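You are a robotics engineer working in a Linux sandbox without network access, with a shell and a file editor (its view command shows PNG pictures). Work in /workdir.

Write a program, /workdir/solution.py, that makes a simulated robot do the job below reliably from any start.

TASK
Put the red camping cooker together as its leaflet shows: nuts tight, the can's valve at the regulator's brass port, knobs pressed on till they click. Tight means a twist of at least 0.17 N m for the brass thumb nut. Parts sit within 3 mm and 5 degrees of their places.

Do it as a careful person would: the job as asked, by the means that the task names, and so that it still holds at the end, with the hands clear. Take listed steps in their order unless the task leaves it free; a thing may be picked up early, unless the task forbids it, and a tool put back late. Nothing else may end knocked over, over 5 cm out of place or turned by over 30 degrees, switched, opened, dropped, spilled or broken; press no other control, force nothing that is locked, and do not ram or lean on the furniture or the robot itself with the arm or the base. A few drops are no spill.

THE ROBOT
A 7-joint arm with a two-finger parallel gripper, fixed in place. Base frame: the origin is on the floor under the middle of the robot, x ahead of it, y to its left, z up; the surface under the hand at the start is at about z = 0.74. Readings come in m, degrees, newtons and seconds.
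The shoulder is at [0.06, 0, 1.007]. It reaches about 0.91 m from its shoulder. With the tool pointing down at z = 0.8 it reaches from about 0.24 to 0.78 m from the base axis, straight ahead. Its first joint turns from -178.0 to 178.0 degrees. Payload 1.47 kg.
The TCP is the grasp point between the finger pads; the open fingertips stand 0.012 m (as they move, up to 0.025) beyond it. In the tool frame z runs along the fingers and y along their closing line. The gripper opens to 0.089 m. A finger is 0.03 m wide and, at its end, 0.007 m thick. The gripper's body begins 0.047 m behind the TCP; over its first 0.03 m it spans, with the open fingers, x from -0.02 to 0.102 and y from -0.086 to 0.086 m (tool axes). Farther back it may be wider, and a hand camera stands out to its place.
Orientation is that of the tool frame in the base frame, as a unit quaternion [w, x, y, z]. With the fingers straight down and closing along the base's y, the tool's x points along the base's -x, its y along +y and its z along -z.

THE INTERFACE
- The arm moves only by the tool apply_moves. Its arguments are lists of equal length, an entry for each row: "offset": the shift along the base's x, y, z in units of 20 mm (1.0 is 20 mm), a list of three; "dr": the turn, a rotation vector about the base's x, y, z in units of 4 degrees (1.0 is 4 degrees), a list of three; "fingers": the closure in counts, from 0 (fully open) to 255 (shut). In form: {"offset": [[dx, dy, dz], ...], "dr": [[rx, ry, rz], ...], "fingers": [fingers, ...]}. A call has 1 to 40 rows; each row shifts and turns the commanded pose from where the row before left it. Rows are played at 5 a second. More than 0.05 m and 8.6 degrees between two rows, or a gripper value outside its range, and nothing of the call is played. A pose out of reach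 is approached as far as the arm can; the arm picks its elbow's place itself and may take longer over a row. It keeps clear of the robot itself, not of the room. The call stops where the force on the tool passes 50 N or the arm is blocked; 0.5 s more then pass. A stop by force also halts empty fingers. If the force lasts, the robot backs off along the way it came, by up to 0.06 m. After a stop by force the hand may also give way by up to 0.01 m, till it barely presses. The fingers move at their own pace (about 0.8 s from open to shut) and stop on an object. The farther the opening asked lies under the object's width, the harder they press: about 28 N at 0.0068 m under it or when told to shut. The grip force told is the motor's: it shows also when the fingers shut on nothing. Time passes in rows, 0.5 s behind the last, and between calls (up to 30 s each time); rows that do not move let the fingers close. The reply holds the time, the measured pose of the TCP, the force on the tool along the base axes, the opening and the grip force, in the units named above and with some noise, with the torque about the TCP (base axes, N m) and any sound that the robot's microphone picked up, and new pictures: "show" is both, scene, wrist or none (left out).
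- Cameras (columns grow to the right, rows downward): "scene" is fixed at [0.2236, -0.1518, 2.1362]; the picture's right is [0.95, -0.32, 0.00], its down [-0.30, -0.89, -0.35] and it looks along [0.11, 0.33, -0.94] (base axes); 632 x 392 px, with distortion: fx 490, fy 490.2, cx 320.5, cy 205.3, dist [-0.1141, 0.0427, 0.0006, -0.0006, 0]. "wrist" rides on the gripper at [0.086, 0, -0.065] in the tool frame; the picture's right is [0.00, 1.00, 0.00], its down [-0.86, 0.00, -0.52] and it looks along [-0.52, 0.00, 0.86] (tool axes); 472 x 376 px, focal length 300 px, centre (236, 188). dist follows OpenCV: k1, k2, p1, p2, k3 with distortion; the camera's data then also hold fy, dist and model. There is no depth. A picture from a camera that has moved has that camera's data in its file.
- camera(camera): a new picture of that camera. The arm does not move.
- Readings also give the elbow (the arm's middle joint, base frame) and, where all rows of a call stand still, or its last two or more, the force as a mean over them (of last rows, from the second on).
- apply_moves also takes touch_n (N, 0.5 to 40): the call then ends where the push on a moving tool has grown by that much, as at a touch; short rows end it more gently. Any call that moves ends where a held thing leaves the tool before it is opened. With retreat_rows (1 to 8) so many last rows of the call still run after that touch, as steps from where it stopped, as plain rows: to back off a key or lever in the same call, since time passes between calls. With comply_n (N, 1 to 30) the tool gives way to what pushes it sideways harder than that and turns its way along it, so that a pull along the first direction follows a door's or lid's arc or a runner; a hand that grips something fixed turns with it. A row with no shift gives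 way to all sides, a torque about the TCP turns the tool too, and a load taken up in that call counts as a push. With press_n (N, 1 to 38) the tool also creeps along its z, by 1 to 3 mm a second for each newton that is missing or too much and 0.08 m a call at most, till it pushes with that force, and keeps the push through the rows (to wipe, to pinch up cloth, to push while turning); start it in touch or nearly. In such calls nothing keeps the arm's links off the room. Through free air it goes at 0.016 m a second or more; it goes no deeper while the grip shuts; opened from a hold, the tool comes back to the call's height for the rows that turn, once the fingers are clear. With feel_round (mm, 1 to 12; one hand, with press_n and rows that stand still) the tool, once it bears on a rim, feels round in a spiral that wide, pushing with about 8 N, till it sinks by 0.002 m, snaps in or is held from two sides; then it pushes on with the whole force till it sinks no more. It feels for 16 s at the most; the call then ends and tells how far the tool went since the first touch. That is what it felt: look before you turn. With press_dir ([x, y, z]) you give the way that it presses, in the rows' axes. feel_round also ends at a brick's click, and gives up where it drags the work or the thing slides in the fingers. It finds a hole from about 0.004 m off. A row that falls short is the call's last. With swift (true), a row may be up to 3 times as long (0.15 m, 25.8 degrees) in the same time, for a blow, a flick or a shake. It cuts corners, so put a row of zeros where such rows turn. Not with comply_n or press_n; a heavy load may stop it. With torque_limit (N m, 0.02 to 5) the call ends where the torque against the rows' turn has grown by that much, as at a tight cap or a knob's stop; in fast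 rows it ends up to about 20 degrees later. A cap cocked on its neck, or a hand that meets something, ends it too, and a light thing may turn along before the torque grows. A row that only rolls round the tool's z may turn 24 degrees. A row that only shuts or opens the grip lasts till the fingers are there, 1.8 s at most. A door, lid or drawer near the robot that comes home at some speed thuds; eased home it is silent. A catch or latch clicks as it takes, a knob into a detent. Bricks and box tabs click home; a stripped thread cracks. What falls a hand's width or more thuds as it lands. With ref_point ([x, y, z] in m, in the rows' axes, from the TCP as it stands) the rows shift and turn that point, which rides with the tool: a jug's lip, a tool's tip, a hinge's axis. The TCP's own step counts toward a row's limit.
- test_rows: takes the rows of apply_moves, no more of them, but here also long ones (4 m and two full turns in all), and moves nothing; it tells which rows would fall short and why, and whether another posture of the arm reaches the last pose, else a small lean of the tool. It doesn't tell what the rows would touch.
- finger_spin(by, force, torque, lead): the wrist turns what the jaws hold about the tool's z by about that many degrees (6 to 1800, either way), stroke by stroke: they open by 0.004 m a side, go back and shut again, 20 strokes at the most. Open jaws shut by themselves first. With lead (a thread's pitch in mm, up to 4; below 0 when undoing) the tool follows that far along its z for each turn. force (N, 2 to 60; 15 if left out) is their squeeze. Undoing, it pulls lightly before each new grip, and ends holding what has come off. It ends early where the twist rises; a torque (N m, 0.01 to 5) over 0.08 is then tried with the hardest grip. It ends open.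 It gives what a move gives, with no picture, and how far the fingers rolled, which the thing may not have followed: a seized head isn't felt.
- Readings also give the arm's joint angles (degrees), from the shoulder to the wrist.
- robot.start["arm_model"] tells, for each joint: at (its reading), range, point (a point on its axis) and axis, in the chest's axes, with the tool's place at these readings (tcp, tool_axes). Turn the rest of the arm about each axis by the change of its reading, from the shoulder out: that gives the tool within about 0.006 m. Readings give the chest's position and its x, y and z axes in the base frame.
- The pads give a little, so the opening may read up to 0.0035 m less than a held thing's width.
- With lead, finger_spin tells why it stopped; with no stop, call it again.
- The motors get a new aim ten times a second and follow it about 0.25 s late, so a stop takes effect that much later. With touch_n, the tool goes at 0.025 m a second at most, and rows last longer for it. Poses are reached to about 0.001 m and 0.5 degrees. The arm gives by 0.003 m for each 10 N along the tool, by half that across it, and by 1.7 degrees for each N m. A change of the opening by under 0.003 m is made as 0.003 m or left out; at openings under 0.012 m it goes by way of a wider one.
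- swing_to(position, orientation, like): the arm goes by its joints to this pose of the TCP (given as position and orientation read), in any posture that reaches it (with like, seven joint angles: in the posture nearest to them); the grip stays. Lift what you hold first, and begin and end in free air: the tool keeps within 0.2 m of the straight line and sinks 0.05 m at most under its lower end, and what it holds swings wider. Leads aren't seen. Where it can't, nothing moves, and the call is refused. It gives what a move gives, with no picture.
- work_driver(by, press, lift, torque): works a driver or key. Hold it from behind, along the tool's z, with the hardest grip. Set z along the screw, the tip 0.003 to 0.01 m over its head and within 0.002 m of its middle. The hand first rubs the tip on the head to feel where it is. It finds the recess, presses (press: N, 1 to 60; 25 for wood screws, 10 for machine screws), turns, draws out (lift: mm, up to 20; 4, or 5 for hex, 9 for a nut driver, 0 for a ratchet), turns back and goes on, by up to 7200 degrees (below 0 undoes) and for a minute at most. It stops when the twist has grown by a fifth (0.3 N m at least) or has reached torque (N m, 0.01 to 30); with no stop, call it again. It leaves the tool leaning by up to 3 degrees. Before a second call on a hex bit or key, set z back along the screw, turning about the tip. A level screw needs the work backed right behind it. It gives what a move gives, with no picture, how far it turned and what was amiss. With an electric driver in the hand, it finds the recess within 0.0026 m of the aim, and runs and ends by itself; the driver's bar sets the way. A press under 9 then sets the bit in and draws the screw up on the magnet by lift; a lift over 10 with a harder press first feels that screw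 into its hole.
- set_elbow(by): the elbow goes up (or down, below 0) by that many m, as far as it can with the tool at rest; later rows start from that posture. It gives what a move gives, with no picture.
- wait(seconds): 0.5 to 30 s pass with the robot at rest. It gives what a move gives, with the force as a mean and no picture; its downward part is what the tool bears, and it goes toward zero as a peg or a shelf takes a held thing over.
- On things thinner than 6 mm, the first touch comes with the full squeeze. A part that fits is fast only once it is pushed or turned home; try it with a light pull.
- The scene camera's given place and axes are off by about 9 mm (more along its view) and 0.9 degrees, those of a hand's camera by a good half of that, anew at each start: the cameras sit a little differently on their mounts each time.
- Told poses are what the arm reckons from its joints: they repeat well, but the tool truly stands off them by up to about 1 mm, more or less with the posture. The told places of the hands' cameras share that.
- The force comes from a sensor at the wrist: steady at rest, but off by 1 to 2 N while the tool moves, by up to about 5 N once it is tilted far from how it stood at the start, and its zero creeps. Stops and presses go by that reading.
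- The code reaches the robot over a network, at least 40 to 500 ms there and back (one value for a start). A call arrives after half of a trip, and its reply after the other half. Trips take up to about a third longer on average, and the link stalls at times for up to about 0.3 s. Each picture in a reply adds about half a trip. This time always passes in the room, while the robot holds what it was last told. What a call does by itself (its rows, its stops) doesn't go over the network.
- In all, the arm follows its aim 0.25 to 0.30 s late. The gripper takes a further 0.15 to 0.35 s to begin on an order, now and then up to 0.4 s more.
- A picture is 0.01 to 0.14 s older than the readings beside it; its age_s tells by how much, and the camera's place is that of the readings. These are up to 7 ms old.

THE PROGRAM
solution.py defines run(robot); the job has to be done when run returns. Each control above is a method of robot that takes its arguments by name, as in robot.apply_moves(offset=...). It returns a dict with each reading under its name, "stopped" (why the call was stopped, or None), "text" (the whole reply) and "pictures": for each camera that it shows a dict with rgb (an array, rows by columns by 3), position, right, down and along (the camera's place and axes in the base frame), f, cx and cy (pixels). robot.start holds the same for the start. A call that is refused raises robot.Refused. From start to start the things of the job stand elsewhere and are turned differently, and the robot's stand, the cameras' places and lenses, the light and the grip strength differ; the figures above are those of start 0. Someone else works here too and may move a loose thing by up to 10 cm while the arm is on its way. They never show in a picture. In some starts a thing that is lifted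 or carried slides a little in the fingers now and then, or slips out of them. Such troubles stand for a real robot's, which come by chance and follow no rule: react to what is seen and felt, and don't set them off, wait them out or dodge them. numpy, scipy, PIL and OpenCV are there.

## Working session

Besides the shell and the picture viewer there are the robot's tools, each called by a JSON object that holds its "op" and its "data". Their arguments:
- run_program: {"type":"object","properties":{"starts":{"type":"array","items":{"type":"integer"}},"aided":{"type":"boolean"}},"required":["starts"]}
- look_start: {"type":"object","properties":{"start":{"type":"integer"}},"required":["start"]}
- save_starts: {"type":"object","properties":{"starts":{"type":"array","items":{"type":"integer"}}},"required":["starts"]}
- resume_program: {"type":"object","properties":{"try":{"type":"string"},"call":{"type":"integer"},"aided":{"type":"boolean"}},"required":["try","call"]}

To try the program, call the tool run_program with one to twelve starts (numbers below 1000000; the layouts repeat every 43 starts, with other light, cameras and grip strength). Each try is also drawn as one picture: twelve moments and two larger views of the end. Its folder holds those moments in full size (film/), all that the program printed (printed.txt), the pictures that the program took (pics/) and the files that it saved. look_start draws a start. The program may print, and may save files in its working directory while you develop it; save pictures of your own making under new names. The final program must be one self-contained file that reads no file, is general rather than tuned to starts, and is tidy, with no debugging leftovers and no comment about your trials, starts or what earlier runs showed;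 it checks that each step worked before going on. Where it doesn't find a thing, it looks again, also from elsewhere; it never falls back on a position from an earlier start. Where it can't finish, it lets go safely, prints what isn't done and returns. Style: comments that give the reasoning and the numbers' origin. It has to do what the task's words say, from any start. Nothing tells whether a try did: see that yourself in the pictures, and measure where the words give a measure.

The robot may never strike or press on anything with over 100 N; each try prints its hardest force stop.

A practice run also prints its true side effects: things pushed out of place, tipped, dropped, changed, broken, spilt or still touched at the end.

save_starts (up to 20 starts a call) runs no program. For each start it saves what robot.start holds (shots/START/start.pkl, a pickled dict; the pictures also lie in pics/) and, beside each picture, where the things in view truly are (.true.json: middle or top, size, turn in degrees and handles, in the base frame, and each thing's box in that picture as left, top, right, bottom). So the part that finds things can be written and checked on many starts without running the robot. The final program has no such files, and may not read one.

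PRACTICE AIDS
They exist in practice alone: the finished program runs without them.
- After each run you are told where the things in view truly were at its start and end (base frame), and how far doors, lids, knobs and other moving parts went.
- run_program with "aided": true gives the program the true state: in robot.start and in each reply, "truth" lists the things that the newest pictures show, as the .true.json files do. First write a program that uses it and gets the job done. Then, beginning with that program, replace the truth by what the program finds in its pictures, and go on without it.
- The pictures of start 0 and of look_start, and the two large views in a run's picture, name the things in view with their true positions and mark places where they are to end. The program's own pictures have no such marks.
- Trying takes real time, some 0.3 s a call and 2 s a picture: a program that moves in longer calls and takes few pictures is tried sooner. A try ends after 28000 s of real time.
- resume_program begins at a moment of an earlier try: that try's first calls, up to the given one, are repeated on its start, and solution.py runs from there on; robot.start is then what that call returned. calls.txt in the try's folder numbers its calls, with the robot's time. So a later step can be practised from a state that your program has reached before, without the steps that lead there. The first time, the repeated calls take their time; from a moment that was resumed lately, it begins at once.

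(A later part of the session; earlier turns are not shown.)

```bash
cd /workdir && cat dev/p9_work.py
```

```text
# ---------------------------------------------------------------- the work

TOUCH = 6.0                 # N; well over the force reading's error in motion, too little to shift a grip
TRIES = 6                   # for each step


class Fitter(Scout):
    """Takes the parts and fits them."""

    def __init__(self, robot):
        super().__init__(robot)
        self.pick, self.origin = None, None     # the latest Grip, and where its thing stood

    def holding(self):
        """Whether the opening is still the held thing's width; the pads give by up to 3.5 mm."""
        return -min(4, 0.6 * self.pick.width) < self.arm.gap - self.pick.width < 3

    def follow(self, view):
        """See how the held thing has moved in the fingers.  A pan arm, seen edge-on, does not show it."""
        thing, kind = self.held, self.held.kind
        thing.pose = view.tool @ self.grip
        if not self.holding():
            raise Trouble(f"the {kind.name} is no longer in the fingers")
        note("arm in hand", self, view)
        if kind is PAN_ARM:
            return
        # Any part may slide down.  Big ones also swing about the pads, and big round ones twist between them.
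        pads = view.tool @ shift(0, 0, tip_depth(self.pick.width) - 6)
        swing, twist = 8 * (kind.shape.radius > 40), 8 * (kind in (GUARD, DRIP_PLATE))
        poses = [raised(pads @ turn("z", a) @ turn("y", b) @ inverse(pads) @ thing.pose, rise)
                 for a in span(twist, 1) for b in span(swing, 2) for rise in span(14, 1)]
        spread = np.array([0.7, 0.4, 0.7, 2 * (kind is GUARD), swing / 8, twist / 4])
        pose, found = fit([view], kind.shape, best_of([view], kind.shape, poses), spread, (), pads, (5, 4, 3, 2, 1.5, 1.5))
        note("held", thing, pose, found, [view], ())
        self.grip = inverse(view.tool) @ pose

    def take(self, thing, pick, least):
        """Look, go down round the thing, look again, close and lift; least is the share of edges to be found."""
        arm, kind, views = self.arm, thing.kind, []
        self.pick = pick
        arm.fingers(wide(pick.width))
        if kind is PAN_ARM:
            # From the grip it is seen edge-on, which leaves its place along its length open.
            across = heading(thing.pose[:3, 1])
            views = self.close_up(carry(thing.pose, kind.middle), (across, across + 180))
        self.travel(raised(thing.pose @ pick.hand, HOVER), pick.swivel)
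        thing.lost = True
        views.append(arm.look())
        if self.refit(thing, views, 6, level(2, 2, 0.5)) < least:
            raise Trouble(f"the {kind.name} is not where it was")
        for height in (HOVER - 12, 6, 0):
            goal = thing.pose @ pick.hand
            if arm.move(raised(goal, height), step=5 if height else 1.5, still=1, touch_n=TOUCH):
                note("met", arm.tool[2, 3] - goal[2, 3])
                if arm.tool[2, 3] > goal[2, 3] + 2:
                    raise Trouble(f"the fingers met something on the way down to the {kind.name}")
                arm.move(raised(arm.tool, 0.7))     # they have only touched the table
        views.append(arm.look())
        if self.in_sight(thing, views[-1]) and self.refit(thing, views[-1:], 0, level(0.3, 0.3)) < 0.3:
            raise Trouble(f"the {kind.name} has moved away")
        self.refit(thing, views, 0, level(1, 1, 0.7))
        arm.fingers(max(0, pick.width - 9))         # 7 mm under the width gives the full 28 N
        if not self.holding():
            raise Trouble(f"the fingers did not close on the {kind.name}")
        # The jaws centre the thing and square its faces; only the plate's round collar keeps its turn.
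        off = unscrew(inverse(arm.tool) @ thing.pose @ pick.hand) * (kind is not GUARD, 0, 1, 0, 1, kind is DRIP_PLATE)
        self.held, self.grip, self.origin = thing, screw(off) @ inverse(pick.hand), thing.pose
        thing.lost = False
        note("grip", self)
        # No part weighs near 12 N, so a greater pull means that it is caught.
        if arm.move(raised(arm.tool, HOVER), step=5, touch_n=12):
            note("lift", arm.reply["stopped"])
            self.let_go()
            thing.lost = True
            raise Trouble(f"the {kind.name} did not come up")

    def bring(self, place, put, on_cooker):
        """Bring the held thing just over place(), which moves as the cooker is refitted; gives the tool's goal."""
        arm, kind = self.arm, self.held.kind
        same = min(kind.alike, key=lambda s: np.abs(s @ inverse(self.grip) - put.hand)[:3, :3].sum())

        def goal():
            return place() @ same @ inverse(self.grip)

        self.travel(raised(goal(), kind.entry + 28), put.swivel)
        for height in (10, 3):
            view = arm.look()
            self.follow(view)
            if on_cooker:
                self.refit_cooker([view])
            if arm.move(raised(goal(), kind.entry + height), step=5, still=1, touch_n=TOUCH):
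                note("early", arm.tool[2, 3] - goal()[2, 3], arm.reply["stopped"])
                break
        return goal()

    def proud(self, goal):
        """How far the held thing is still over its place."""
        if not self.holding():
            raise Trouble(f"the {self.held.kind.name} is no longer in the fingers")
        return self.arm.tool[2, 3] - goal[2, 3]

    def lower(self, goal):
        """Go down till the held thing touches."""
        self.arm.move(raised(goal, -3), step=1.2, touch_n=TOUCH)
        note("lowered", self.arm.tool[:3, 3] - goal[:3, 3], self.arm.force, (self.arm.reply["stopped"] or "")[:60])
        return self.proud(goal)

    def push(self, goal, **feeling):
        """Push the held thing down lightly."""
        self.arm.move(still=4, press_n=10, press_dir=[0, 0, -1], **feeling)
        note("felt" if feeling else "pushed", self.arm.tool[:3, 3] - goal[:3, 3], self.arm.force, self.arm.reply["stopped"])
        return self.proud(goal)

    def let_go(self):
        thing, arm = self.held, self.arm
        thing.pose, self.held = arm.tool @ self.grip, None
        arm.fingers(max(arm.gap, loose(self.pick.width)))
        if lean_of(arm.tool) > 25:                  # slanted fingers may stand under an overhang
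            arm.move(arm.tool @ shift(0, 0, -12), step=4)
        arm.move(raised(arm.tool, HOVER), step=8, still=1)

    def set_down(self, spot, put):
        thing = self.held
        self.lower(self.bring(lambda: spot, put, False))
        self.let_go()
        thing.pose = spot

    def fetch(self, kind, seat, least):
        """Get a part of this kind into the hand, held as its seat needs it; gives the Grip to put it with."""
        for _ in range(6):
            thing = self.seek(kind)
            pick, put, spot = self.room.way(thing, seat)
            note("way", kind.name, round(lean_of(thing.pose @ pick.hand)), round(lean_of(put.hand)), pick.cost, put.cost, spot is not None)
            thing.tried += [pick.hand, put.hand]
            fallen = thing.pose[2, 2] < 0.9
            self.take(thing, pick, least)
            if spot is None:
                return put
            self.set_down(spot, put)
            thing.lost = fallen             # it may have rolled or toppled, or have lain the other way round
        raise Trouble(f"the {kind.name} cannot be held as its place needs it")

    def screw_down(self):
        """Turn the nut down its stud, some 7 turns of 1 mm, till the twist is well over the 0.17 N m asked for.

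        With one turn to a call the strokes keep to the middle of the wrist's range.  More would
        drive the wrist to its limit, and the elbow ever farther aside.
        """
        arm = self.arm
        for _ in range(14):
            stopped = arm.read(self.robot.finger_spin(by=360, force=15, torque=0.25, lead=1.0))
            note("spin", arm.tool[2, 3], stopped, arm.reply.get("heard"), arm.reply.get("fingers rolled"), arm.joints[[2, 6]])
            if stopped and "torque" in stopped:
                return True
            if abs(arm.joints[2]) > 45:
                arm.read(self.robot.set_elbow(by=0.2))
        return False

    def press_home(self, knob):
        """Press on the knob with the shut fingertips, harder and harder, till it clicks.

        Pushed by its sides it would slide through the pads.  Push fits take up to 35 N.  Of
        leaning fingers the low corner goes on its middle, or they would cock it on its stem.
        """
        arm = self.arm
        top = carry(knob.pose, (0, 0, knob.kind.shape.points[:, 2].max()))
        arm.fingers(0)
        corner = np.clip(-160 * arm.tool[2, 0], -14, 14)
        goal = shift(top - carry(arm.tool, (corner, 0, tip_depth(0)))) @ arm.tool
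        arm.move(raised(goal, 8), step=8, still=1, touch_n=TOUCH)
        arm.move(goal, step=1.2, touch_n=TOUCH)
        note("on knob", arm.tool[:3, 3] - goal[:3, 3], arm.force, (arm.reply["stopped"] or "")[:20])
        for force in (*range(8, 39, 3), 38, 38):
            if not arm.clicked:
                # The arm bends outward as it presses, by some 0.5 mm for each newton that it then drags sideways.
                arm.move(shift(0.4 * arm.force * (1, 1, 0)) @ arm.tool, still=5, press_n=force, press_dir=[0, 0, -1])
                note("press", force, arm.tool[:3, 3] - goal[:3, 3], arm.force, arm.reply["stopped"], arm.reply.get("heard"))
        arm.move(raised(goal, 25), step=8)
        arm.fingers(loose(self.pick.width))

    def fit_in(self, place, put):
        """Put the held part in its place, let go only once it is down, and make it fast if it is to be."""
        arm, thing, kind = self.arm, self.held, self.held.kind
        arm.clicked = False
        for _ in range(3):
            goal = self.bring(place, put, True)
            # A snug part only needs a push; feeling round with it would drag the cooker along.
            if any(way(goal) < kind.proud for way in (self.lower, self.push, partial(self.push, feel_round=3))):
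                break
            arm.move(raised(goal, kind.entry + 20), step=8)
        else:
            raise Trouble(f"the {kind.name} does not go into its place")
        # A nut that has been turned or a knob that has clicked would lift the cooker if it were taken again.
        thing.mounted = kind is NUT
        tight = kind is not NUT or self.screw_down()
        self.let_go()
        thing.pose = place()
        if not tight:
            raise Trouble(f"a {kind.name} does not get tight")
        if kind in KNOBS:
            if not arm.clicked:
                self.press_home(thing)
            if not arm.clicked:
                raise Trouble(f"the {kind.name} does not click")
            thing.mounted = True

    def check(self, thing, place):
        """See the part at its place, from two sides, and from more while there is doubt.

        The limits leave a margin to the task's 3 mm and 5 degrees for the error of the fit.
        """
        kind, views = thing.kind, [self.arm.look()]
        side = heading(views[0].pose[:3, 3] - thing.pose[:3, 3])
        for sides in ((90, -90), (-90, 180), (45, 135, -45, -135)):
            views += self.close_up(carry(place(), kind.middle), [side + s for s in sides])
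            thing.pose = place()
            self.refit_cooker(views, thing)
            thing.pose = place()
            found = self.refit(thing, views, 3, np.full(6, 1.5))
            off = shift(-kind.middle) @ inverse(place()) @ thing.pose @ shift(kind.middle)
            note("sits", kind.name, unscrew(off), found)
            if found > 0.48 and np.linalg.norm(off[:3, 3]) < 2.4 and lean_of(off) < 4:
                thing.mounted = True
                return
        thing.lost = (self.inspect(thing) if kind is PAN_ARM else found) <= 0.48
        raise Trouble(f"the {kind.name} does not sit right")

    def free_hand(self):
        """After a mishap: lift the hand clear, and put what it still holds back where it came from."""
        arm, thing = self.arm, self.held
        arm.move(still=3)                           # empty fingers take a moment to close
        if thing and not self.holding():
            thing.pose, thing.lost, self.held = arm.tool @ self.grip, True, None
            note("DROPPED", self, thing)
        if not self.held:
            arm.fingers(loose(arm.gap))
        if arm.tool[2, 3] < TABLE + 170:
            arm.move(raised(arm.tool, HOVER), step=8, still=1)
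        if self.held:
            self.set_down(self.origin, self.pick)

    def mount(self, kind, host_kind, seat):
        """Do one step of the leaflet, and do it again where something went amiss."""
        host, thing = next(t for t in self.room.things if t.kind is host_kind), None

        def place():
            return host.pose @ seat

        for attempt in range(TRIES):
            try:
                if attempt:
                    self.free_hand()
                if self.cooker.lost:
                    self.refind_cooker()
                put = self.fetch(kind, place(), max(0.38, 0.52 - 0.07 * attempt))
                thing = self.held
                self.fit_in(place, put)
                self.check(thing, place)
                return
            except Trouble as trouble:
                note("TROUBLE", trouble)
                if isinstance(trouble, Stuck) or (thing and thing.mounted) or attempt == TRIES - 1:
                    raise

    def withdraw(self):
        """Leave the hand empty and clear.  What cannot be put back is lowered onto whatever is under it."""
        arm = self.arm
        try:
            self.free_hand()
        except Trouble:
            if self.held:
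                arm.move(raised(arm.tool, TABLE - arm.tool[2, 3]), step=5, touch_n=TOUCH)
                self.let_go()
        self.travel(arm.forward(folded(arm.joints[0], arm.joints[6])[None])[0][0])


def run(robot):
    fitter, done = Fitter(robot), 0
    note("job", fitter)
    try:
        fitter.survey()
        for step in STEPS:
            fitter.mount(*step)
            done += 1
        print("The cooker is put together.")
    except Trouble as trouble:
        print(f"Stopped because {trouble}. Not done:", ", ".join(kind.name for kind, _, _ in STEPS[done:]))
    try:
        fitter.withdraw()
    except Trouble as trouble:
        print(f"The hand could not be drawn back: {trouble}")
    note("end")
```

```bash
cd /workdir && cat dev/p0_head.py dev/p1_geom.py dev/p2_shape.py dev/p3_parts.py
```

```text
"""Assemble the red camping cooker in the order of its leaflet.

Lengths are in mm and angles in degrees; metres appear only where the robot is spoken to.
Poses are 4x4 matrices.  The dimensions of the things were measured on calibrated close-up
pictures; where the things stand is found anew from the cameras each time.
"""
import itertools
from dataclasses import dataclass, field
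from functools import cache, cached_property, partial

import cv2
import numpy as np
from scipy.spatial import cKDTree
from scipy.spatial.transform import Rotation


# ---------------------------------------------------------------- geometry

inverse = np.linalg.inv


def turn(axis, degrees):
    """4x4 rotation about 'x', 'y' or 'z'."""
    c, s = np.cos(np.radians(degrees)), np.sin(np.radians(degrees))
    i, j = {"x": (1, 2), "y": (2, 0), "z": (0, 1)}[axis]
    m = np.eye(4)
    m[i, i], m[i, j], m[j, i], m[j, j] = c, -s, s, c
    return m


def shift(x, y=None, z=None):
    m = np.eye(4)
    m[:3, 3] = x if y is None else (x, y, z)
    return m


def upright(x, y, z, yaw=0.0):
    return shift(x, y, z) @ turn("z", yaw)


def screw(six):
    """Pose from a shift (mm) and a rotation vector (degrees)."""
    m = shift(six[:3])
    m[:3, :3] = cv2.Rodrigues(np.radians(np.asarray(six[3:], float)))[0]
    return m


def unscrew(pose):
    return np.r_[pose[:3, 3], Rotation.from_matrix(pose[:3, :3]).as_rotvec(degrees=True)]


def carry(pose, points):
    return np.asarray(points, float) @ pose[:3, :3].T + pose[:3, 3]


def wrap(degrees, period=360.0):
    return (degrees + period / 2) % period - period / 2


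def heading(vector):
    return float(np.degrees(np.arctan2(vector[1], vector[0])))


def lean_of(pose):
    """Angle between the pose's z axis and the vertical, whichever way up."""
    return float(np.degrees(np.arccos(min(1.0, abs(pose[2, 2])))))


def raised(pose, by):
    return shift(0, 0, by) @ pose


def span(reach, step):
    """Values from -reach to reach, step apart, with 0 among them."""
    n = int(reach / step)
    return np.arange(-n, n + 1) * float(step)


class Shape:
    """A thing in its own frame: solids that hide, and edges that pictures show."""

    def __init__(self, spacing=2.0):
        self.spacing = spacing
        self.solids = []        # (frame, low corner, high corner, radius or None, +1 or -1 for a hole)
        self.barrels = []       # (frame, radius, z0, z1): their outline depends on the eye
        self.points = np.zeros((0, 3))
        self.tangents = np.zeros((0, 3))

    def add(self, points, tangents, frame):
        self.points = np.vstack([self.points, carry(frame, points)])
        self.tangents = np.vstack([self.tangents, tangents @ frame[:3, :3].T])

    def line(self, a, b, frame=np.eye(4)):
        a, b = np.array(a, float), np.array(b, float)
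        length = np.linalg.norm(b - a)
        n = max(1, round(length / self.spacing))
        self.add(a + np.outer((np.arange(n) + 0.5) / n, b - a), np.tile((b - a) / length, (n, 1)), frame)

    def loop(self, corners, frame=np.eye(4)):
        for a, b in zip(corners, corners[1:] + corners[:1]):
            self.line(a, b, frame)

    def rectangle(self, x0, x1, y0, y1, z, frame=np.eye(4)):
        self.loop([(x0, y0, z), (x1, y0, z), (x1, y1, z), (x0, y1, z)], frame)

    def circle(self, r, z, frame=np.eye(4)):
        a = np.linspace(0, 2 * np.pi, max(12, round(2 * np.pi * r / self.spacing)), endpoint=False)
        self.add(np.c_[r * np.cos(a), r * np.sin(a), 0 * a + z], np.c_[-np.sin(a), np.cos(a), 0 * a], frame)

    def block(self, x0, x1, y0, y1, z0, z1, frame=np.eye(4), sign=1, edges="top foot side"):
        self.solids.append((frame, np.array([x0, y0, z0], float), np.array([x1, y1, z1], float), None, sign))
        for name, z in (("foot", z0), ("top", z1)):
            if name in edges:
                self.rectangle(x0, x1, y0, y1, z, frame)
        if "side" in edges:
            for x, y in ((x0, y0), (x1, y0), (x1, y1), (x0, y1)):
                self.line((x, y, z0), (x, y, z1), frame)

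    def drum(self, r, z0, z1, frame=np.eye(4), sign=1, edges="top foot side"):
        self.solids.append((frame, np.array([-r, -r, z0], float), np.array([r, r, z1], float), r, sign))
        for name, z in (("foot", z0), ("top", z1)):
            if name in edges:
                self.circle(r, z, frame)
        if "side" in edges:
            self.barrels.append((frame, r, z0, z1))

    def include(self, other, pose, with_edges=True):
        self.solids += [(pose @ frame, *sizes) for frame, *sizes in other.solids]
        if with_edges:
            self.add(other.points, other.tangents, pose)
            self.barrels += [(pose @ frame, *sizes) for frame, *sizes in other.barrels]

    def hides(self, points, eye):
        """Which of the points have more than a graze of material between them and the eye."""
        material = np.zeros(len(points))
        for frame, low, high, r, sign in self.solids:
            back = inverse(frame)
            p = carry(back, points)
            d = carry(back, eye) - p
            length = np.linalg.norm(d, axis=1)
            d = d / length[:, None] + 1e-9
            a, b = (low - p) / d, (high - p) / d
            enter = np.maximum(np.minimum(a, b).max(1), 0)
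            leave = np.minimum(np.maximum(a, b).min(1), length)
            if r is not None:
                dd, pd = (d[:, :2] ** 2).sum(1), (p[:, :2] * d[:, :2]).sum(1)
                root = np.sqrt(np.maximum(pd ** 2 - dd * ((p[:, :2] ** 2).sum(1) - r * r), 0))
                enter, leave = np.maximum(enter, (-pd - root) / dd), np.minimum(leave, (-pd + root) / dd)
            material += sign * np.maximum(leave - enter, 0)
        return material > 0.5

    def distance(self, points):
        """How far, up to 30 mm, the nearest of the points lies outside the solids; below 0 inside."""
        points, least = points[((points > self.box[0] - 30) & (points < self.box[1] + 30)).all(1)], 30.0
        for frame, low, high, r, sign in self.solids:
            if sign > 0:
                p = carry(inverse(frame), points)
                gaps = np.maximum(low - p, p - high).max(1)
                least = (gaps if r is None else np.maximum(gaps, np.hypot(p[:, 0], p[:, 1]) - r)).min(initial=least)
        return least

    def edges(self, eye):
        """Points and tangents of the edges and outlines that an eye at this place sees."""
        outline = Shape(self.spacing)
        for frame, r, z0, z1 in self.barrels:
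            e = carry(inverse(frame), eye)
            if np.hypot(e[0], e[1]) > 1.2 * r:
                for side in (-1, 1):
                    a = np.arctan2(e[1], e[0]) + side * np.arccos(r / np.hypot(e[0], e[1]))
                    outline.line((r * np.cos(a), r * np.sin(a), z0), (r * np.cos(a), r * np.sin(a), z1), frame)
        points = np.vstack([self.points, outline.points])
        tangents = np.vstack([self.tangents, outline.tangents])
        seen = ~self.hides(points, eye)
        return points[seen], tangents[seen]

    @cached_property
    def radius(self):
        return float(np.hypot(self.points[:, 0], self.points[:, 1]).max())

    @cached_property
    def box(self):
        return np.array([self.skin.min(0), self.skin.max(0)])

    @cached_property
    def skin(self):
        """Points all over the surface, 5 mm apart, to keep the hand away from."""
        faces = [self.points]
        for frame, low, high, r, sign in self.solids:
            axes = [np.linspace(a, b, int((b - a) / 5) + 2) for a, b in zip(low, high)]
            p = np.stack(np.meshgrid(*axes, indexing="ij"), -1).reshape(-1, 3)
            p = p[((p == low) | (p == high)).any(1)]
            if r is not None:
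                p[:, :2] *= np.minimum(1, r / (np.hypot(p[:, 0], p[:, 1]) + 1e-9))[:, None]
            if sign > 0:
                faces.append(carry(frame, p))
        points = np.vstack(faces)
        for frame, low, high, r, sign in self.solids:
            if sign < 0:
                p = carry(inverse(frame), points)
                hollow = ((p > low + (0.1, 0.1, -0.1)) & (p < high - (0.1, 0.1, -0.1))).all(1)
                points = points[~(hollow & (r is None or np.hypot(p[:, 0], p[:, 1]) < r - 0.1))]
        return points


# ---------------------------------------------------------------- the things
# Each frame lies in the middle of the thing's underside, z up.  The cooker's x runs to the
# right and its y to the rear as seen from the knobs.

TABLE = 740.0                           # as the task states it
TABLE_X, TABLE_Y = 450.0, 350.0         # half its width and depth
DECK = 76.0                             # top of the cooker's body
JET = (-45.0, 17.0)
STUD_TOP, STUD_X = 89.0, 73.0           # the studs stand either side of the jet
STEM_TOP, STEM_Y = 86.0, -96.0
STEM_X = {"orange spark button": -100.0, "blue lock knob": 20.0, "black gas knob": 100.0}
BAY_X, BAY_Y, BAY_FLOOR = 99.5, 20.5, 9.0
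POCKET_Y, POCKET_FLOOR = -51.0, 12.0
PLATE = 3.0                             # thickness of the drip plate
SOCKET_R, SOCKET_TOP = 80.0, 17.0
DIAGONALS = (45, 135, 225, 315)
PORT_Y, PORT_Z = 17.0, 34.0             # the face of the regulator's brass port
CAN_R, CAN_HALF = 25.35, 68.5
ALONG_Y = turn("x", -90)                # lays a drum's axis along y
PAGE = shift(0, 0, 9) @ turn("x", 60)   # the leaflet's face, which leans back


def cooker_shape():
    s = Shape(3.0)
    s.block(-145, 145, -118, 118, 4, DECK, edges="top")
    s.block(-101, 11, -39, 73, BAY_FLOOR, DECK, sign=-1, edges="top")
    # The bay's outer walls are so thin that their inner edges would be confused with the outer.
    s.block(57, 142, -74, 115, BAY_FLOOR, DECK, sign=-1, edges="")
    s.line((57, -74, DECK), (57, 115, DECK))
    s.line((57, -74, DECK), (142, -74, DECK))
    s.spacing = 1.5
    s.drum(18, BAY_FLOOR, 30, shift(*JET, 0), edges="top")
    s.drum(7.8, 30, 48, shift(*JET, 0), edges="side")
    for x in (-STUD_X, STUD_X):
        s.drum(2.9, DECK, STUD_TOP, shift(JET[0] + x, JET[1], 0), edges="side")
    for x in STEM_X.values():
        s.drum(2.9, DECK, STEM_TOP, shift(x, STEM_Y, 0), edges="side")
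    for x, y in itertools.product((-27.5, 27.5), (15, 80)):     # the tips of the can's cradles
        s.block(-3.5, 3.5, -5, 5, BAY_FLOOR, 34.5, shift(BAY_X + x, y, 0), edges="top")
    return s


def burner_shape():
    s = Shape()
    s.drum(16, 0, 41.5, edges="foot side")
    s.drum(27, 41.5, 54.3)
    s.drum(20.5, 47.3, 54.3, sign=-1, edges="foot")
    s.circle(21.6, 54.3)
    s.drum(8.3, 0, 47.3, sign=-1)
    return s


def stud_holes_shape():
    s = Shape(1.0)
    for x in (-STUD_X, STUD_X):
        s.drum(4.1, 0, PLATE, shift(x, 0, 0), sign=-1, edges="top")
    return s


def plate_shape():
    s = Shape(2.5)
    s.block(-88, 88, -88, 88, 0, PLATE, edges="top")
    s.drum(42, PLATE, 15.2, edges="top foot")
    s.drum(39, 0, 15.2, sign=-1, edges="top")
    s.include(stud_holes_shape(), np.eye(4))
    for angle in DIAGONALS:
        s.block(SOCKET_R - 16.5, SOCKET_R + 16.5, -6.4, 6.4, PLATE, SOCKET_TOP, turn("z", angle))
    return s


def nut_shape():
    s = Shape(1.2)
    s.drum(7.6, 0, 9.3, edges="foot side")
    s.drum(12.2, 9.3, 22)
    s.drum(3, 0, 22, sign=-1)
    return s


def flame_ring_shape():
    s = Shape()
    s.drum(19.5, 0, 7.2, edges="foot side")
    s.drum(26, 7.2, 19.2)
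    s.drum(12, 0, 19.2, sign=-1, edges="foot")
    s.circle(13, 19.2)
    return s


def burner_top_shape():
    s = Shape()
    s.drum(11.5, 0, 7, edges="foot side")
    s.drum(28, 7, 15)
    s.drum(10, 15, 16.7, edges="")                              # its dome
    return s


def guard_shape():
    s = Shape(3.0)
    s.drum(46, 0, 28)
    s.drum(43, 0, 28, sign=-1)
    return s


def pan_arm_shape():
    """The frame is under the foot; the nose points along -x."""
    s = Shape(1.2)
    s.block(-12, 12, -2, 2, 0, 40, edges="")
    s.block(-43, 8, -2, 2, 37, 44, edges="")
    s.block(-27, -12, -2, 2, 33.5, 37, edges="")
    profile = [(-12, 0), (12, 0), (12, 40), (8, 44), (-43, 44), (-43, 37), (-12, 30)]
    for y in (-2, 2):
        s.loop([(x, y, z) for x, z in profile])
    for x, z in profile[:-1]:
        s.line((x, -2, z), (x, 2, z))
    return s


def regulator_shape():
    s = Shape(1.5)
    s.block(-18, 18, -13, 13, 0, 54)
    s.drum(11, 13, PORT_Y, shift(0, 0, PORT_Z) @ ALONG_Y, edges="top side")
    s.loop([(-9, -8, 54), (9, -8, 54), (0, 9.5, 54)])           # the arrow points to the port
    return s


def can_shape():
    """The can lies along y with its valve at -y, as it does in the cooker."""
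    s = Shape(2.5)
    axis = shift(0, 0, CAN_R) @ ALONG_Y
    s.drum(CAN_R, -42.5, 63.4, axis)
    for y in (-19, 53):                                         # borders of the label
        s.circle(CAN_R, y, axis)
    s.drum(14, -62.5, -42.5, axis, edges="foot")
    s.drum(3.5, -CAN_HALF, -62.5, axis, edges="")
    return s


def cover_shape():
    s = Shape(3.0)
    s.block(-41, 41, -93, 93, 0, 8, edges="")                   # the lip that enters the bay
    s.block(-45, 45, -97, 97, 8, 10.2, edges="top")
    s.spacing = 1.5
    s.block(-6, 6, -29, 29, 10.2, 26)
    return s


def knob_shape(r, height):
    s = Shape(1.2)
    s.drum(r, 0, height - 2)                                    # the top 2 mm are bevelled
    s.drum(r - 2, height - 2, height, edges="")
    return s


def leaflet_shape():
    """An A3 board, ruled into three rows; the frame is under the middle of its foot."""
    s = Shape(6.0)
    s.block(-210, 210, 0, 297, -4, 0, PAGE, edges="top")
    for y in (7, 93, 180, 266):
        s.line((-200, y, 0), (200, y, 0), PAGE)
    return s


def table_shape():
    """The frame's x runs to the right and its y away from the robot."""
    s = Shape(12.0)
    s.rectangle(-TABLE_X, TABLE_X, -TABLE_Y, TABLE_Y, 0)
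    return s


def board_shape(half_x, y0, y1, height, sockets=()):
    s = Shape(3.0)
    s.block(-half_x, half_x, y0, y1, 0, height, edges="top")
    for socket in sockets:
        s.block(-16, 16, -6.4, 6.4, 0, 13, socket, edges="")
    return s


ROUND = [turn("z", a) for a in range(0, 360, 15)]
HALF_TURN = [np.eye(4), turn("z", 180)]
ROLLED = [shift(0, 0, CAN_R) @ turn("y", a) @ shift(0, 0, -CAN_R) for a in span(36, 6)]


@dataclass(frozen=True)
class Hold:
    width: float                # the opening while the thing is held
    tips: tuple                 # the point between the fingertips
    jaws: tuple = (0,)          # headings of the tool's x at which the jaws fit it
    lying: float = 0.0          # the lean of the thing in which those headings count


@dataclass(eq=False)
class Kind:
    name: str
    shape: Shape
    colour: str = "any"
    holds: list = field(default_factory=list)                   # the best first
    alike: list = field(default_factory=lambda: [np.eye(4)])    # turns that leave it the same
    entry: float = 0.0          # how far it slides into its place
    proud: float = 2.5          # if it stops this near its place, it is in and may be let go
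    stand: float = 0.0          # height of its underside over the table while it waits
    falls: list = field(default_factory=list)                   # turns in which it can lie after a fall
    pinches: list = field(default_factory=list)                 # holds for then, by the middle of the contact

    @property
    def middle(self):
        return (self.shape.points.min(0) + self.shape.points.max(0)) / 2

    def ground(self, pose):
        return carry(pose, self.shape.skin)[:, 2].min()

    def lying(self, fall):
        """Its pose when it lies so turned, with its middle over the origin."""
        return shift(*-carry(fall, self.middle)[:2], -self.ground(fall)) @ fall

    def rests(self, fallen):
        """Its poses over the origin as it waits, and also as it may lie if it has fallen."""
        return [shift(0, 0, z) for z in {0, self.stand}] + [self.lying(fall) for fall in self.falls if fallen]

    def resting(self, pose):
        """The way of standing or lying that is nearest to this pose."""
        return max([np.eye(4), *map(self.lying, self.falls)], key=lambda rest: rest[2, :3] @ pose[2, :3])

    def is_round(self, pose):
        return self.alike is ROUND and lean_of(pose) < 30


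def round_part(name, shape, colour, width, tips, pinch, entry, proud=2.5, leans=(90,)):
    """A round part; leans are those at which it lies.  Rolled against something, only its ends are free."""
    height = shape.box[1, 2]
    ends = [Hold(height, (0, 0, height / 2), (90, 270), lean) for lean in leans]
    return Kind(name, shape, colour, [Hold(width, (0, 0, tips))], ROUND, entry, proud,
                falls=[turn("y", lean) for lean in (*leans, 180)], pinches=[Hold(width, (0, 0, pinch), (0, 180))] + ends)


COOKER = Kind("red camping cooker", cooker_shape(), "red")
# On its side the burner lies on the rims of its foot and its flange; so may a nut.
BURNER = round_part("burner body", burner_shape(), "grey", 54, 36, 48, 20, 5, (75,))
DRIP_PLATE = Kind("steel drip plate", plate_shape(), "grey", [Hold(84, (0, 0, 4.5), tuple(range(0, 180, 15)))],
                  HALF_TURN, 13, 4)
NUT = round_part("brass thumb nut", nut_shape(), "brass", 24.4, 8, 15, 10, 7.5, (90, 64))
FLAME_RING = round_part("brass flame ring", flame_ring_shape(), "brass", 52, 8.5, 13, 7)
BURNER_TOP = round_part("black burner top", burner_top_shape(), "black", 56, 4, 11, 7)
# The guard is wider than the jaws open, so it is taken by its wall; the flat inner finger
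# bridges the wall's curve by 2.7 mm.
GUARD = Kind("wind guard ring", guard_shape(), "grey", [Hold(5.7, (0, 43.1, 17), (0, 180))], ROUND, 12, 5)
# A pan arm falls flat or onto its nose.  Flat, it is pinched across its foot, between socket and nose.
PAN_ARM = Kind("black pan arm", pan_arm_shape(), "black", [Hold(4, (-5, 0, 22), (0, 180))], entry=14, proud=9, stand=12,
               falls=[turn("x", 90), turn("x", -90), turn("y", -50)],
               pinches=[Hold(4, (-2, 0, 30), (0, 180)), Hold(24, (0, 0, 25), (90, 270))])
# Fallen onto its port, the regulator lies level or with its foot on the table.
REGULATOR = Kind("gas regulator", regulator_shape(), "grey",
                 [Hold(36, (0, 0, 34), (90, 270)), Hold(30, (0, 2, 25), (0, 180))], entry=6,
                 falls=[turn("x", 90), turn("x", -90), turn("x", -80), turn("y", 90), turn("y", -90)],
                 pinches=[Hold(36, (0, 0, 32), (90, 270)), Hold(30, (0, 2, 32), (0, 180))])
CAN = Kind("slim butane can", can_shape(), "orange",
           [Hold(2 * CAN_R, (0, y, CAN_R - 4), (90, 270)) for y in (16, 28)], ROLLED, 12, 5, stand=6)
COVER = Kind("red bay cover", cover_shape(), "red", [Hold(13.5, (0, 0, 12.5), (90, 270))], HALF_TURN, 8)
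ORANGE = round_part("orange spark button", knob_shape(11, 17), "orange", 22, 5, 11, 10, 5)
BLUE = round_part("blue lock knob", knob_shape(13.2, 24), "blue", 26.4, 6, 14, 10, 5)
BLACK = round_part("black gas knob", knob_shape(16.7, 20), "black", 33.4, 6, 11, 10, 5)
KNOBS = (ORANGE, BLUE, BLACK)
LEAFLET = Kind("leaflet", leaflet_shape())
TABLE_TOP = Kind("table", table_shape())
SLOTS = [shift(15.5, y, PAN_ARM.stand) for y in (-63, -21, 21, 63)]     # the pan arms in their holder
RACK = Kind("pan arm holder", board_shape(35.5, -85, 85, PAN_ARM.stand, SLOTS), "wood")
CAN_REST = Kind("can rest", board_shape(35, -48, 64, 14), "wood")

# The leaflet's steps: what goes where, in the frame of the thing that takes it.  As it is drawn there,
# the can's valve ends 3 mm before the regulator's port and at its height.
STEPS = [(BURNER, COOKER, shift(*JET, 30)),
         (DRIP_PLATE, COOKER, shift(*JET, DECK)),
         *[(NUT, COOKER, shift(JET[0] + x, JET[1], DECK + PLATE)) for x in (-STUD_X, STUD_X)],
         (FLAME_RING, COOKER, shift(*JET, 77.3)),
         (BURNER_TOP, COOKER, shift(*JET, 89.5)),
         (GUARD, DRIP_PLATE, shift(0, 0, PLATE)),
         *[(PAN_ARM, DRIP_PLATE, turn("z", a) @ shift(SOCKET_R, 0, PLATE)) for a in DIAGONALS],
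         (REGULATOR, COOKER, shift(BAY_X, POCKET_Y, POCKET_FLOOR)),
         (CAN, COOKER, shift(BAY_X, POCKET_Y + PORT_Y + 3 + CAN_HALF, POCKET_FLOOR + PORT_Z - CAN_R)),
         (COVER, COOKER, shift(BAY_X, BAY_Y, DECK - 8)),
         *[(knob, COOKER, shift(STEM_X[knob.name], STEM_Y, DECK)) for knob in KNOBS]]


@dataclass(eq=False)
class Thing:
    kind: Kind
    pose: np.ndarray
    mounted: bool = False
    lost: bool = False          # it is no longer known to be at its pose
    doubtful: bool = False      # it was found again from afar, and may lie otherwise than it seemed
    tried: list = field(default_factory=list)       # poses of the hand on it so far; a retry prefers others
```

```bash
cd /workdir && cat dev/p4_vision.py dev/p5_arm.py
```

```text
# ---------------------------------------------------------------- seeing

# Middle and half width of the hue, least and most saturation, and most value of each colour.
COLOURS = {"red": (0, 14, 0.5, 1, 9), "orange": (22, 11, 0.55, 1, 9), "brass": (45, 15, 0.35, 1, 9),
           "wood": (36, 14, 0.2, 0.8, 9), "blue": (220, 25, 0.4, 1, 9), "black": (0, 180, 0, 0.6, 0.4),
           "grey": (0, 180, 0, 0.3, 9), "any": (0, 180, 0, 9, 9)}


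def sample(image, uv):
    uv = uv.astype(np.float32)
    return cv2.remap(image, uv[..., 0], uv[..., 1], cv2.INTER_LINEAR)


def edge_field(image, floor=None):
    """Per pixel (cos, sin) of twice the edge normal's angle: length 1 on an edge, 0 off it.

    Doubling the angle makes light-on-dark and dark-on-light the same, which matters because
    the metal parts are now darker, now brighter than the table.  Also gives the floor, the
    squared contrast that counts as half an edge.
    """
    gx, gy = cv2.Sobel(image, -1, 1, 0, scale=1 / 8), cv2.Sobel(image, -1, 0, 1, scale=1 / 8)
    xx, yy, xy = (gx * gx).sum(2), (gy * gy).sum(2), (gx * gy).sum(2)
    floor = floor or 12.0 + 6.0 * float(np.median(xx + yy))     # well above the picture's grain
    return np.dstack([xx - yy, 2 * xy]) / (xx + yy + floor)[..., None], floor


def camera_pose(picture):
    pose = shift(1000 * np.array(picture["position"]))
    axes = np.array([picture["right"], picture["down"], picture["along"]]).T
    pose[:3, :3] = Rotation.from_matrix(axes).as_matrix()
    return pose


class View:
    """A pinhole picture, the pose of its camera, and the fingers that stand in it."""

    def __init__(self, picture, pose, tool=None, gap=None):
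        rgb = picture["rgb"]
        self.f, self.centre = picture["f"], np.array([picture["cx"], picture["cy"]])
        if "dist" in picture:
            lens = np.array([[self.f, 0, picture["cx"]], [0, picture["fy"], picture["cy"]], [0, 0, 1]])
            plain = lens.copy()
            plain[1, 1] = self.f
            rgb = cv2.undistort(rgb, lens, np.asarray(picture["dist"], float), None, plain)
        self.image = cv2.GaussianBlur(rgb.astype(np.float32), (0, 0), 0.7)
        self.field, self.floor = edge_field(self.image)
        self.pose, self.tool, self.gap = pose, tool, gap

    @cached_property
    def hsv(self):
        """Hue, saturation and value, balanced so that the brightest pale surface is white."""
        pixels = self.image[::4, ::4].reshape(-1, 3)
        darkest = pixels.min(1)
        low, high = np.percentile(darkest, (75, 95))
        white = np.median(pixels[(darkest >= low) & (darkest <= high)], axis=0)
        return cv2.cvtColor(self.image / white, cv2.COLOR_RGB2HSV)

    def painted(self, colour):
        hue, saturation, value = self.hsv.transpose(2, 0, 1)
        middle, width, least, most, brightest = COLOURS[colour]
        return ((np.abs(wrap(hue - middle)) <= width) & (saturation >= least) & (saturation <= most)
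                & (value <= brightest))

    def on_level(self, uv, z):
        """Where the rays of these pixels meet the height z."""
        rays = np.c_[(uv - self.centre) / self.f, np.ones(len(uv))] @ self.pose[:3, :3].T
        return self.pose[:3, 3] + rays * (z - self.pose[2, 3]) / np.minimum(rays[:, 2:], -1e-3)

    def project(self, points):
        p = carry(inverse(self.pose), points)
        return self.centre + self.f * p[..., :2] / np.maximum(p[..., 2:], 1.0)

    def shows(self, points, blockers=()):
        """Which points lie in the picture, hidden neither by the fingers nor by the blockers."""
        uv = self.project(points)
        seen = ((uv > 3) & (uv < np.array(self.image.shape[1::-1]) - 4)).all(1)
        fingers = [] if self.tool is None else [(finger_shape(round(self.gap)), self.tool)]
        for shape, pose in list(blockers) + fingers:
            back = inverse(pose)
            seen[seen] = ~shape.hides(carry(back, points[seen]), carry(back, self.pose[:3, 3]))
        return seen

    def edges(self, shape, pose, blockers=()):
        """The shape's edges that this view should show, in the shape's frame."""
        points, tangents = shape.edges(carry(inverse(pose), self.pose[:3, 3]))
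        seen = self.shows(carry(pose, points), blockers)
        return points[seen], tangents[seen]

    def normals(self, points, tangents):
        """Pixels of edge points (base frame) and the edges' unit normals in the picture."""
        uv = self.project(points)
        along = self.project(points + 0.2 * tangents) - uv
        along /= np.linalg.norm(along, axis=-1, keepdims=True) + 1e-9
        return uv, along[..., ::-1] * (-1, 1)

    def match(self, points, tangents, pose, reach):
        """Look up to reach pixels to either side of each edge point for the picture's own edge.

        Gives its offset, its weight, the point in camera axes, and how the predicted offset
        grows as that point moves.
        """
        world = carry(pose, points)
        uv, normal = self.normals(world, tangents @ pose[:3, :3].T)
        steps = span(reach + 1, 0.5)
        profile = sample(self.image, uv[:, None] + normal[:, None] * steps[:, None])
        slope = np.linalg.norm(profile[:, 2:] - profile[:, :-2], axis=2)
        before, peak, after, steps = slope[:, :-2], slope[:, 1:-1], slope[:, 2:], steps[2:-2]
        merit = np.sqrt(peak) * ((peak >= before) & (peak > after)) * np.exp(-(steps / reach) ** 2)
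        best = np.arange(len(uv)), merit.argmax(1)
        bend = np.minimum(before[best] - 2 * peak[best] + after[best], -1e-6)
        offset = steps[best[1]] + np.clip(0.25 * (before[best] - after[best]) / bend, -0.25, 0.25)
        weight = (merit[best] > 0) * peak[best] ** 2 / (peak[best] ** 2 + 60)
        p = carry(inverse(self.pose), world)
        gain = np.c_[normal, -(normal * p[:, :2]).sum(1) / p[:, 2]] * self.f / p[:, 2:]
        return offset, weight, p, gain


def sweep(views, shape, poses, blockers=()):
    """Mean agreement (-1 to 1) of the pictures' edges with the shape at each of the poses.

    The poses lie close together, so the edges in sight are those of the middle one.
    """
    poses = np.asarray(poses)
    total, count = np.zeros(len(poses)), 8      # so that a few edges that agree by chance count little
    for view in views:
        points, tangents = view.edges(shape, poses[len(poses) // 2], blockers)
        skip = len(points) // 250 + 1
        points, tangents = points[::skip], tangents[::skip]
        if len(points) == 0:
            continue
        for start in range(0, len(poses), 1000):
            some = poses[start:start + 1000]
            turns = some[:, :3, :3].transpose(0, 2, 1)
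            uv, n = view.normals(points @ turns + some[:, None, :3, 3], tangents @ turns)
            seen = sample(view.field, uv)
            agree = seen[..., 0] * (n[..., 0] ** 2 - n[..., 1] ** 2) + seen[..., 1] * 2 * n[..., 0] * n[..., 1]
            total[start:start + 1000] += agree.sum(1)
        count += len(points)
    return total / count


def best_of(views, shape, poses, blockers=()):
    """The middle one of the poses, unless another agrees clearly better with the views."""
    scores = sweep(views, shape, poses, blockers)
    scores[len(poses) // 2] += 0.1
    return poses[scores.argmax()]


def nearby(pose, reach, step, yaws=(0,)):
    """Poses on a level grid round the given one, which comes in the middle of the list."""
    return np.array([shift(x, y, 0) @ shift(pose[:3, 3]) @ turn("z", a) @ shift(-pose[:3, 3]) @ pose
                     for a in yaws for x in span(reach, step) for y in span(reach, step)])


def twist_rows(points, gain):
    """Rows of a Jacobian for a small shift (mm) and turn (degrees) of the points' frame."""
    return np.c_[gain, np.radians(np.cross(points, gain))]


def fit(views, shape, pose, spread, blockers=(), frame=None, reaches=(3, 2, 1.5, 1.5)):
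    """Move the pose until the shape's edges lie on those in the views (robust Gauss-Newton).

    spread is how far it may be off in each of the six freedoms of frame, which by default has
    the base's axes and lies at the thing.  Also gives the share of its edges that were found.
    """
    frame = shift(pose[:3, 3]) if frame is None else frame
    stiffness = np.diag(1 / np.maximum(spread, 1e-4) ** 2)
    edges = [(view, *view.edges(shape, pose, blockers)) for view in views]
    edges = [e for e in edges if len(e[1])]
    change, fitted, found = np.zeros(6), pose, [0.0]
    for reach in reaches if edges else ():
        normal, pull, found = stiffness.copy(), -stiffness @ change, []
        for view, points, tangents in edges:
            offset, weight, _, gain = view.match(points, tangents, fitted, reach)
            found.extend((weight > 0.25) & (np.abs(offset) < 0.9))
            weight = weight / (1 + (3 * offset / reach) ** 2)
            rows = twist_rows(carry(inverse(frame) @ fitted, points), gain @ view.pose[:3, :3].T @ frame[:3, :3])
            normal += rows.T @ (rows * weight[:, None])
            pull += rows.T @ (weight * offset)
        change = change + np.linalg.solve(normal, pull)
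        fitted = frame @ screw(change) @ inverse(frame) @ pose
    return fitted, float(np.mean(found))


def level(xy, yaw=0.0, z=0.0):
    """The spread of a thing that stands flat."""
    return np.array([xy, xy, z, 0, 0, yaw])


def sharpen(views, kind, pose, reach, blockers=()):
    """From a pose within reach mm to the fitted one; also gives how well the edges agree there."""
    spins = not kind.is_round(pose)
    while reach > 1:
        step = max(1.0, reach / 4)
        poses = nearby(pose, reach, step, np.degrees(span(reach, step) / kind.shape.radius) if spins else (0,))
        pose, reach = poses[sweep(views, kind.shape, poses, blockers).argmax()], step
    pose, _ = fit(views, kind.shape, pose, level(2, 2 * spins), blockers)
    return pose, float(sweep(views, kind.shape, [pose], blockers)[0])


def calibrate(views, mount, pose):
    """Fit the hand camera's mount and the cooker's pose together to views from several sides.

    Turning the hand turns the mount's error with it while the cooker stays, which tells the two
    apart.  The first rounds go by where each view alone sees the cooker, up to 25 mm off; the
    others by the edges themselves.  Also gives the share of the edges that were found.
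    """
    sighted = []
    for view in views:
        poses = nearby(pose, 26, 2, (-1.5, 0, 1.5))
        own = poses[sweep([view], COOKER.shape, poses).argmax()]
        own, _ = fit([view], COOKER.shape, own, np.array([3, 3, 8, 1, 1, 1]), reaches=(8, 6, 5, 4, 3, 2, 1.5))
        sighted.append(inverse(view.pose) @ own)
    # The spreads are the stated error of the mount, and those of a cooker flat on the table.
    stiffness = np.diag(1 / np.array([6, 6, 6, 0.7, 0.7, 0.7, 20, 20, 3, 1e-4, 1e-4, 5]) ** 2)
    change, start = np.zeros(12), (mount, pose)
    for stage, reach in enumerate((40, 15, 6, 4, 3, 2, 1.5, 1.5)):
        normal, pull, found = stiffness.copy(), -stiffness @ change, []
        for view, own in zip(views, sighted):
            points, tangents = view.edges(COOKER.shape, pose)
            if len(points):
                offset, weight, p, gain = view.match(points, tangents, pose, reach)
                if stage < 3:
                    offset, weight = (gain * (carry(own, points) - p)).sum(1), np.ones(len(p))
                found.extend((weight > 0.25) & (np.abs(offset) < 0.9))
                weight = weight / (1 + (3 * offset / reach) ** 2)
                rows = np.c_[-twist_rows(p, gain), twist_rows(points, gain @ view.pose[:3, :3].T @ pose[:3, :3])]
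                normal += rows.T @ (rows * weight[:, None])
                pull += rows.T @ (weight * offset)
        change += np.linalg.solve(normal, pull)
        mount, pose = start[0] @ screw(change[:6]), start[1] @ screw(change[6:])
        for view in views:
            view.pose = view.tool @ mount
    return mount, pose, float(np.mean(found))


# ---------------------------------------------------------------- the hand and the arm

OPEN = 88.8
DOWN = turn("x", 180)
MOUNT = shift(86, 0, -65) @ turn("y", -31.11) @ turn("z", 90)    # the hand camera as it is stated
# Narrower than the joints' ranges: with its elbow stretched to under 50 degrees the arm is so
# near its reach that it misses poses by centimetres, and behind it stands its own mast.
LOWEST = np.array([-170, -32, -170, 50, -165, -85, -168])
HIGHEST = np.array([170, 110, 170, 175, 165, 165, 168])


class Trouble(Exception):
    """A step did not work out."""


class NoWay(Trouble):
    """A pose is out of reach or the way to it is blocked."""


class Stuck(Trouble):
    """A step did not work out, and doing it again would not help."""


def tip_depth(gap):
    """How far the fingertips stand beyond the TCP: they swing on links 55 mm long."""
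    return float(np.sqrt(55 ** 2 - (gap / 2 - 8.9) ** 2) - 30)


@cache
def hand_boxes(gap):
    """Boxes (low corner, high corner) round the hand, in the tool frame."""
    g, t = gap / 2, tip_depth(gap)
    finger = [((-16, g, t - 45), (16, g + 6.5, t)),             # pad
              ((-14, g, t - 45), (14, g + 12, t - 16)),         # rib
              ((-17, g, t - 62), (17, g + 24, t - 39)),         # knuckle
              ((-20, g, -90), (20, g + 42, t - 58))]            # links
    other = [((x0, -y1, z0), (x1, -y0, z1)) for (x0, y0, z0), (x1, y1, z1) in finger]
    body = [((-20, -g, -80), (20, g, -47)), ((-54, -62, -150), (54, 62, -78)),
            ((66, -22, -90), (104, 22, -47)), ((30, -12, -150), (90, 12, -80))]
    return np.array(finger + other + body, float)


@cache
def finger_shape(gap):
    """The fingers as they hide things from the hand camera, with a rim of 1 mm for their blur."""
    s = Shape()
    for (x0, y0, z0), (x1, y1, z1) in hand_boxes(gap)[[0, 1, 2, 4, 5, 6]]:
        s.block(x0 - 1, x1 + 1, y0 - 0.5, y1 + 0.5, z0, z1 + 1, edges="")
    return s


class Arm:
    """The robot's controls in mm and 4x4 poses, and its kinematics."""

    def __init__(self, robot):
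        self.robot = robot
        model, chest = robot.start["arm_model"], np.array(robot.start["chest position"])
        self.rest = np.array(model["at"])
        self.pivots = 1000 * (np.array(model["point"]) + chest)
        self.axes = np.array(model["axis"]) / np.linalg.norm(model["axis"], axis=1, keepdims=True)
        self.rest_tool = shift(1000 * (np.array(model["tcp"]) + chest))
        self.rest_tool[:3, :3] = Rotation.from_matrix(np.array(model["tool_axes"]).T).as_matrix()
        self.mount = MOUNT
        self.opening = OPEN
        self.clicked = False
        self.read(robot.start)

    def forward(self, joints):
        """Tool poses, joint pivots and joint axes for rows of joint angles."""
        turns = self.axes * np.radians(joints - self.rest)[..., None]
        turns = Rotation.from_rotvec(turns.reshape(-1, 3)).as_matrix().reshape(-1, 7, 3, 3)
        link = np.tile(np.eye(4), (len(joints), 1, 1))
        step, pivots, axes = link.copy(), [], []
        for i in range(7):
            pivots.append(link[:, :3, :3] @ self.pivots[i] + link[:, :3, 3])
            axes.append(link[:, :3, :3] @ self.axes[i])
            step[:, :3, :3], step[:, :3, 3] = turns[:, i], self.pivots[i] - turns[:, i] @ self.pivots[i]
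            link = link @ step
        return link @ self.rest_tool, np.stack(pivots, 1), np.stack(axes, 1)

    def solve(self, poses, swivel=0.0):
        """Elbow-up joint angles for tool poses, with the third joint held at swivel.

        Also gives the degrees left to the nearest joint limit, below 0 where out of reach.
        """
        poses, free = np.asarray(poses), [0, 1, 3, 4, 5, 6]
        wrist = poses[:, :3, 3] - 250 * poses[:, :3, 2] - self.pivots[0]
        joints = np.tile([0, 10, swivel, 100, 0, 80, 0.0], (len(poses), 1))
        joints[:, 0] = np.degrees(np.arctan2(wrist[:, 1], wrist[:, 0])) - 0.8 * swivel
        joints[:, 6] = joints[:, 0] - np.degrees(np.arctan2(poses[:, 0, 1], -poses[:, 1, 1]))
        for _ in range(16):
            tool, pivots, axes = self.forward(joints)
            twist = Rotation.from_matrix(poses[:, :3, :3] @ tool[:, :3, :3].transpose(0, 2, 1)).as_rotvec()
            error = np.c_[poses[:, :3, 3] - tool[:, :3, 3], 300 * twist]
            rows = np.concatenate([np.cross(axes, tool[:, None, :3, 3] - pivots), 300 * axes], 2)[:, free]
            step = np.degrees(np.linalg.solve(rows @ rows.transpose(0, 2, 1) + 100 * np.eye(6),
                                              rows @ error[..., None])[..., 0])
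            joints[:, free] += step * np.minimum(1, 25 / (np.abs(step).max(1, keepdims=True) + 1e-9))
        joints = wrap(joints)
        margin = np.minimum(joints - LOWEST, HIGHEST - joints).min(1)
        return joints, np.where(np.linalg.norm(error, axis=1) < 0.5, margin, -99.0)

    def read(self, reply):
        self.reply = reply
        self.tool = shift(1000 * np.array(reply["position"]))
        self.tool[:3, :3] = Rotation.from_quat(np.roll(reply["orientation"], -1)).as_matrix()
        self.joints = np.array(reply["joint angles"], float)
        self.gap = 1000 * reply["finger_gap"]
        self.force = np.array(reply.get("mean force", reply["wrist_force"]), float)
        self.clicked |= "snap" in str(reply.get("heard"))
        note("heard", reply.get("heard"))
        return reply["stopped"]

    def move(self, goal=None, step=25.0, still=0, **options):
        """Go straight to the goal in rows of at most step mm; tells why it stopped, if it did."""
        goal = self.tool if goal is None else goal
        way = goal[:3, 3] - self.tool[:3, 3]
        twist = Rotation.from_matrix(goal[:3, :3] @ self.tool[:3, :3].T).as_rotvec(degrees=True)
        n = int(min(40 - still, max(1, np.ceil(np.linalg.norm(way) / step), np.ceil(np.linalg.norm(twist) / 6))))
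        closure = round(float(np.clip(255 * (1 - self.opening / OPEN), 0, 255)))
        return self.read(self.robot.apply_moves(
            offset=[(way / n / 20).tolist()] * n + [[0, 0, 0]] * still,
            dr=[(twist / n / 4).tolist()] * n + [[0, 0, 0]] * still,
            fingers=[closure] * (n + still), **options))

    def swing(self, joints, splits=3):
        """Go by the joints.  A swing that strays or sinks too far for the robot is made in two halves."""
        pose = self.forward(joints[None])[0][0]
        try:
            stopped = self.read(self.robot.swing_to(
                position=(pose[:3, 3] / 1000).tolist(), like=joints.tolist(),
                orientation=np.roll(Rotation.from_matrix(pose[:3, :3]).as_quat(), 1).tolist()))
        except self.robot.Refused as refusal:
            note("refused", splits, self.joints, joints)
            if not splits:
                raise NoWay(f"the arm refused a swing: {refusal}") from refusal
            self.swing((self.joints + joints) / 2, splits - 1)
            self.swing(joints, splits - 1)
        else:
            if stopped:
                raise Trouble(f"a swing was stopped: {stopped}")

    def fingers(self, opening):
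        self.opening = opening
        self.move(still=2)

    def look(self):
        """A view from the hand camera.  Its stated axes are finer than the tool's quaternion."""
        picture = self.robot.camera(camera="wrist")["pictures"]["wrist"]
        tool = self.tool.copy()
        tool[:3, :3] = camera_pose(picture)[:3, :3] @ MOUNT[:3, :3].T
        return View(picture, tool @ self.mount, tool, self.gap)
```

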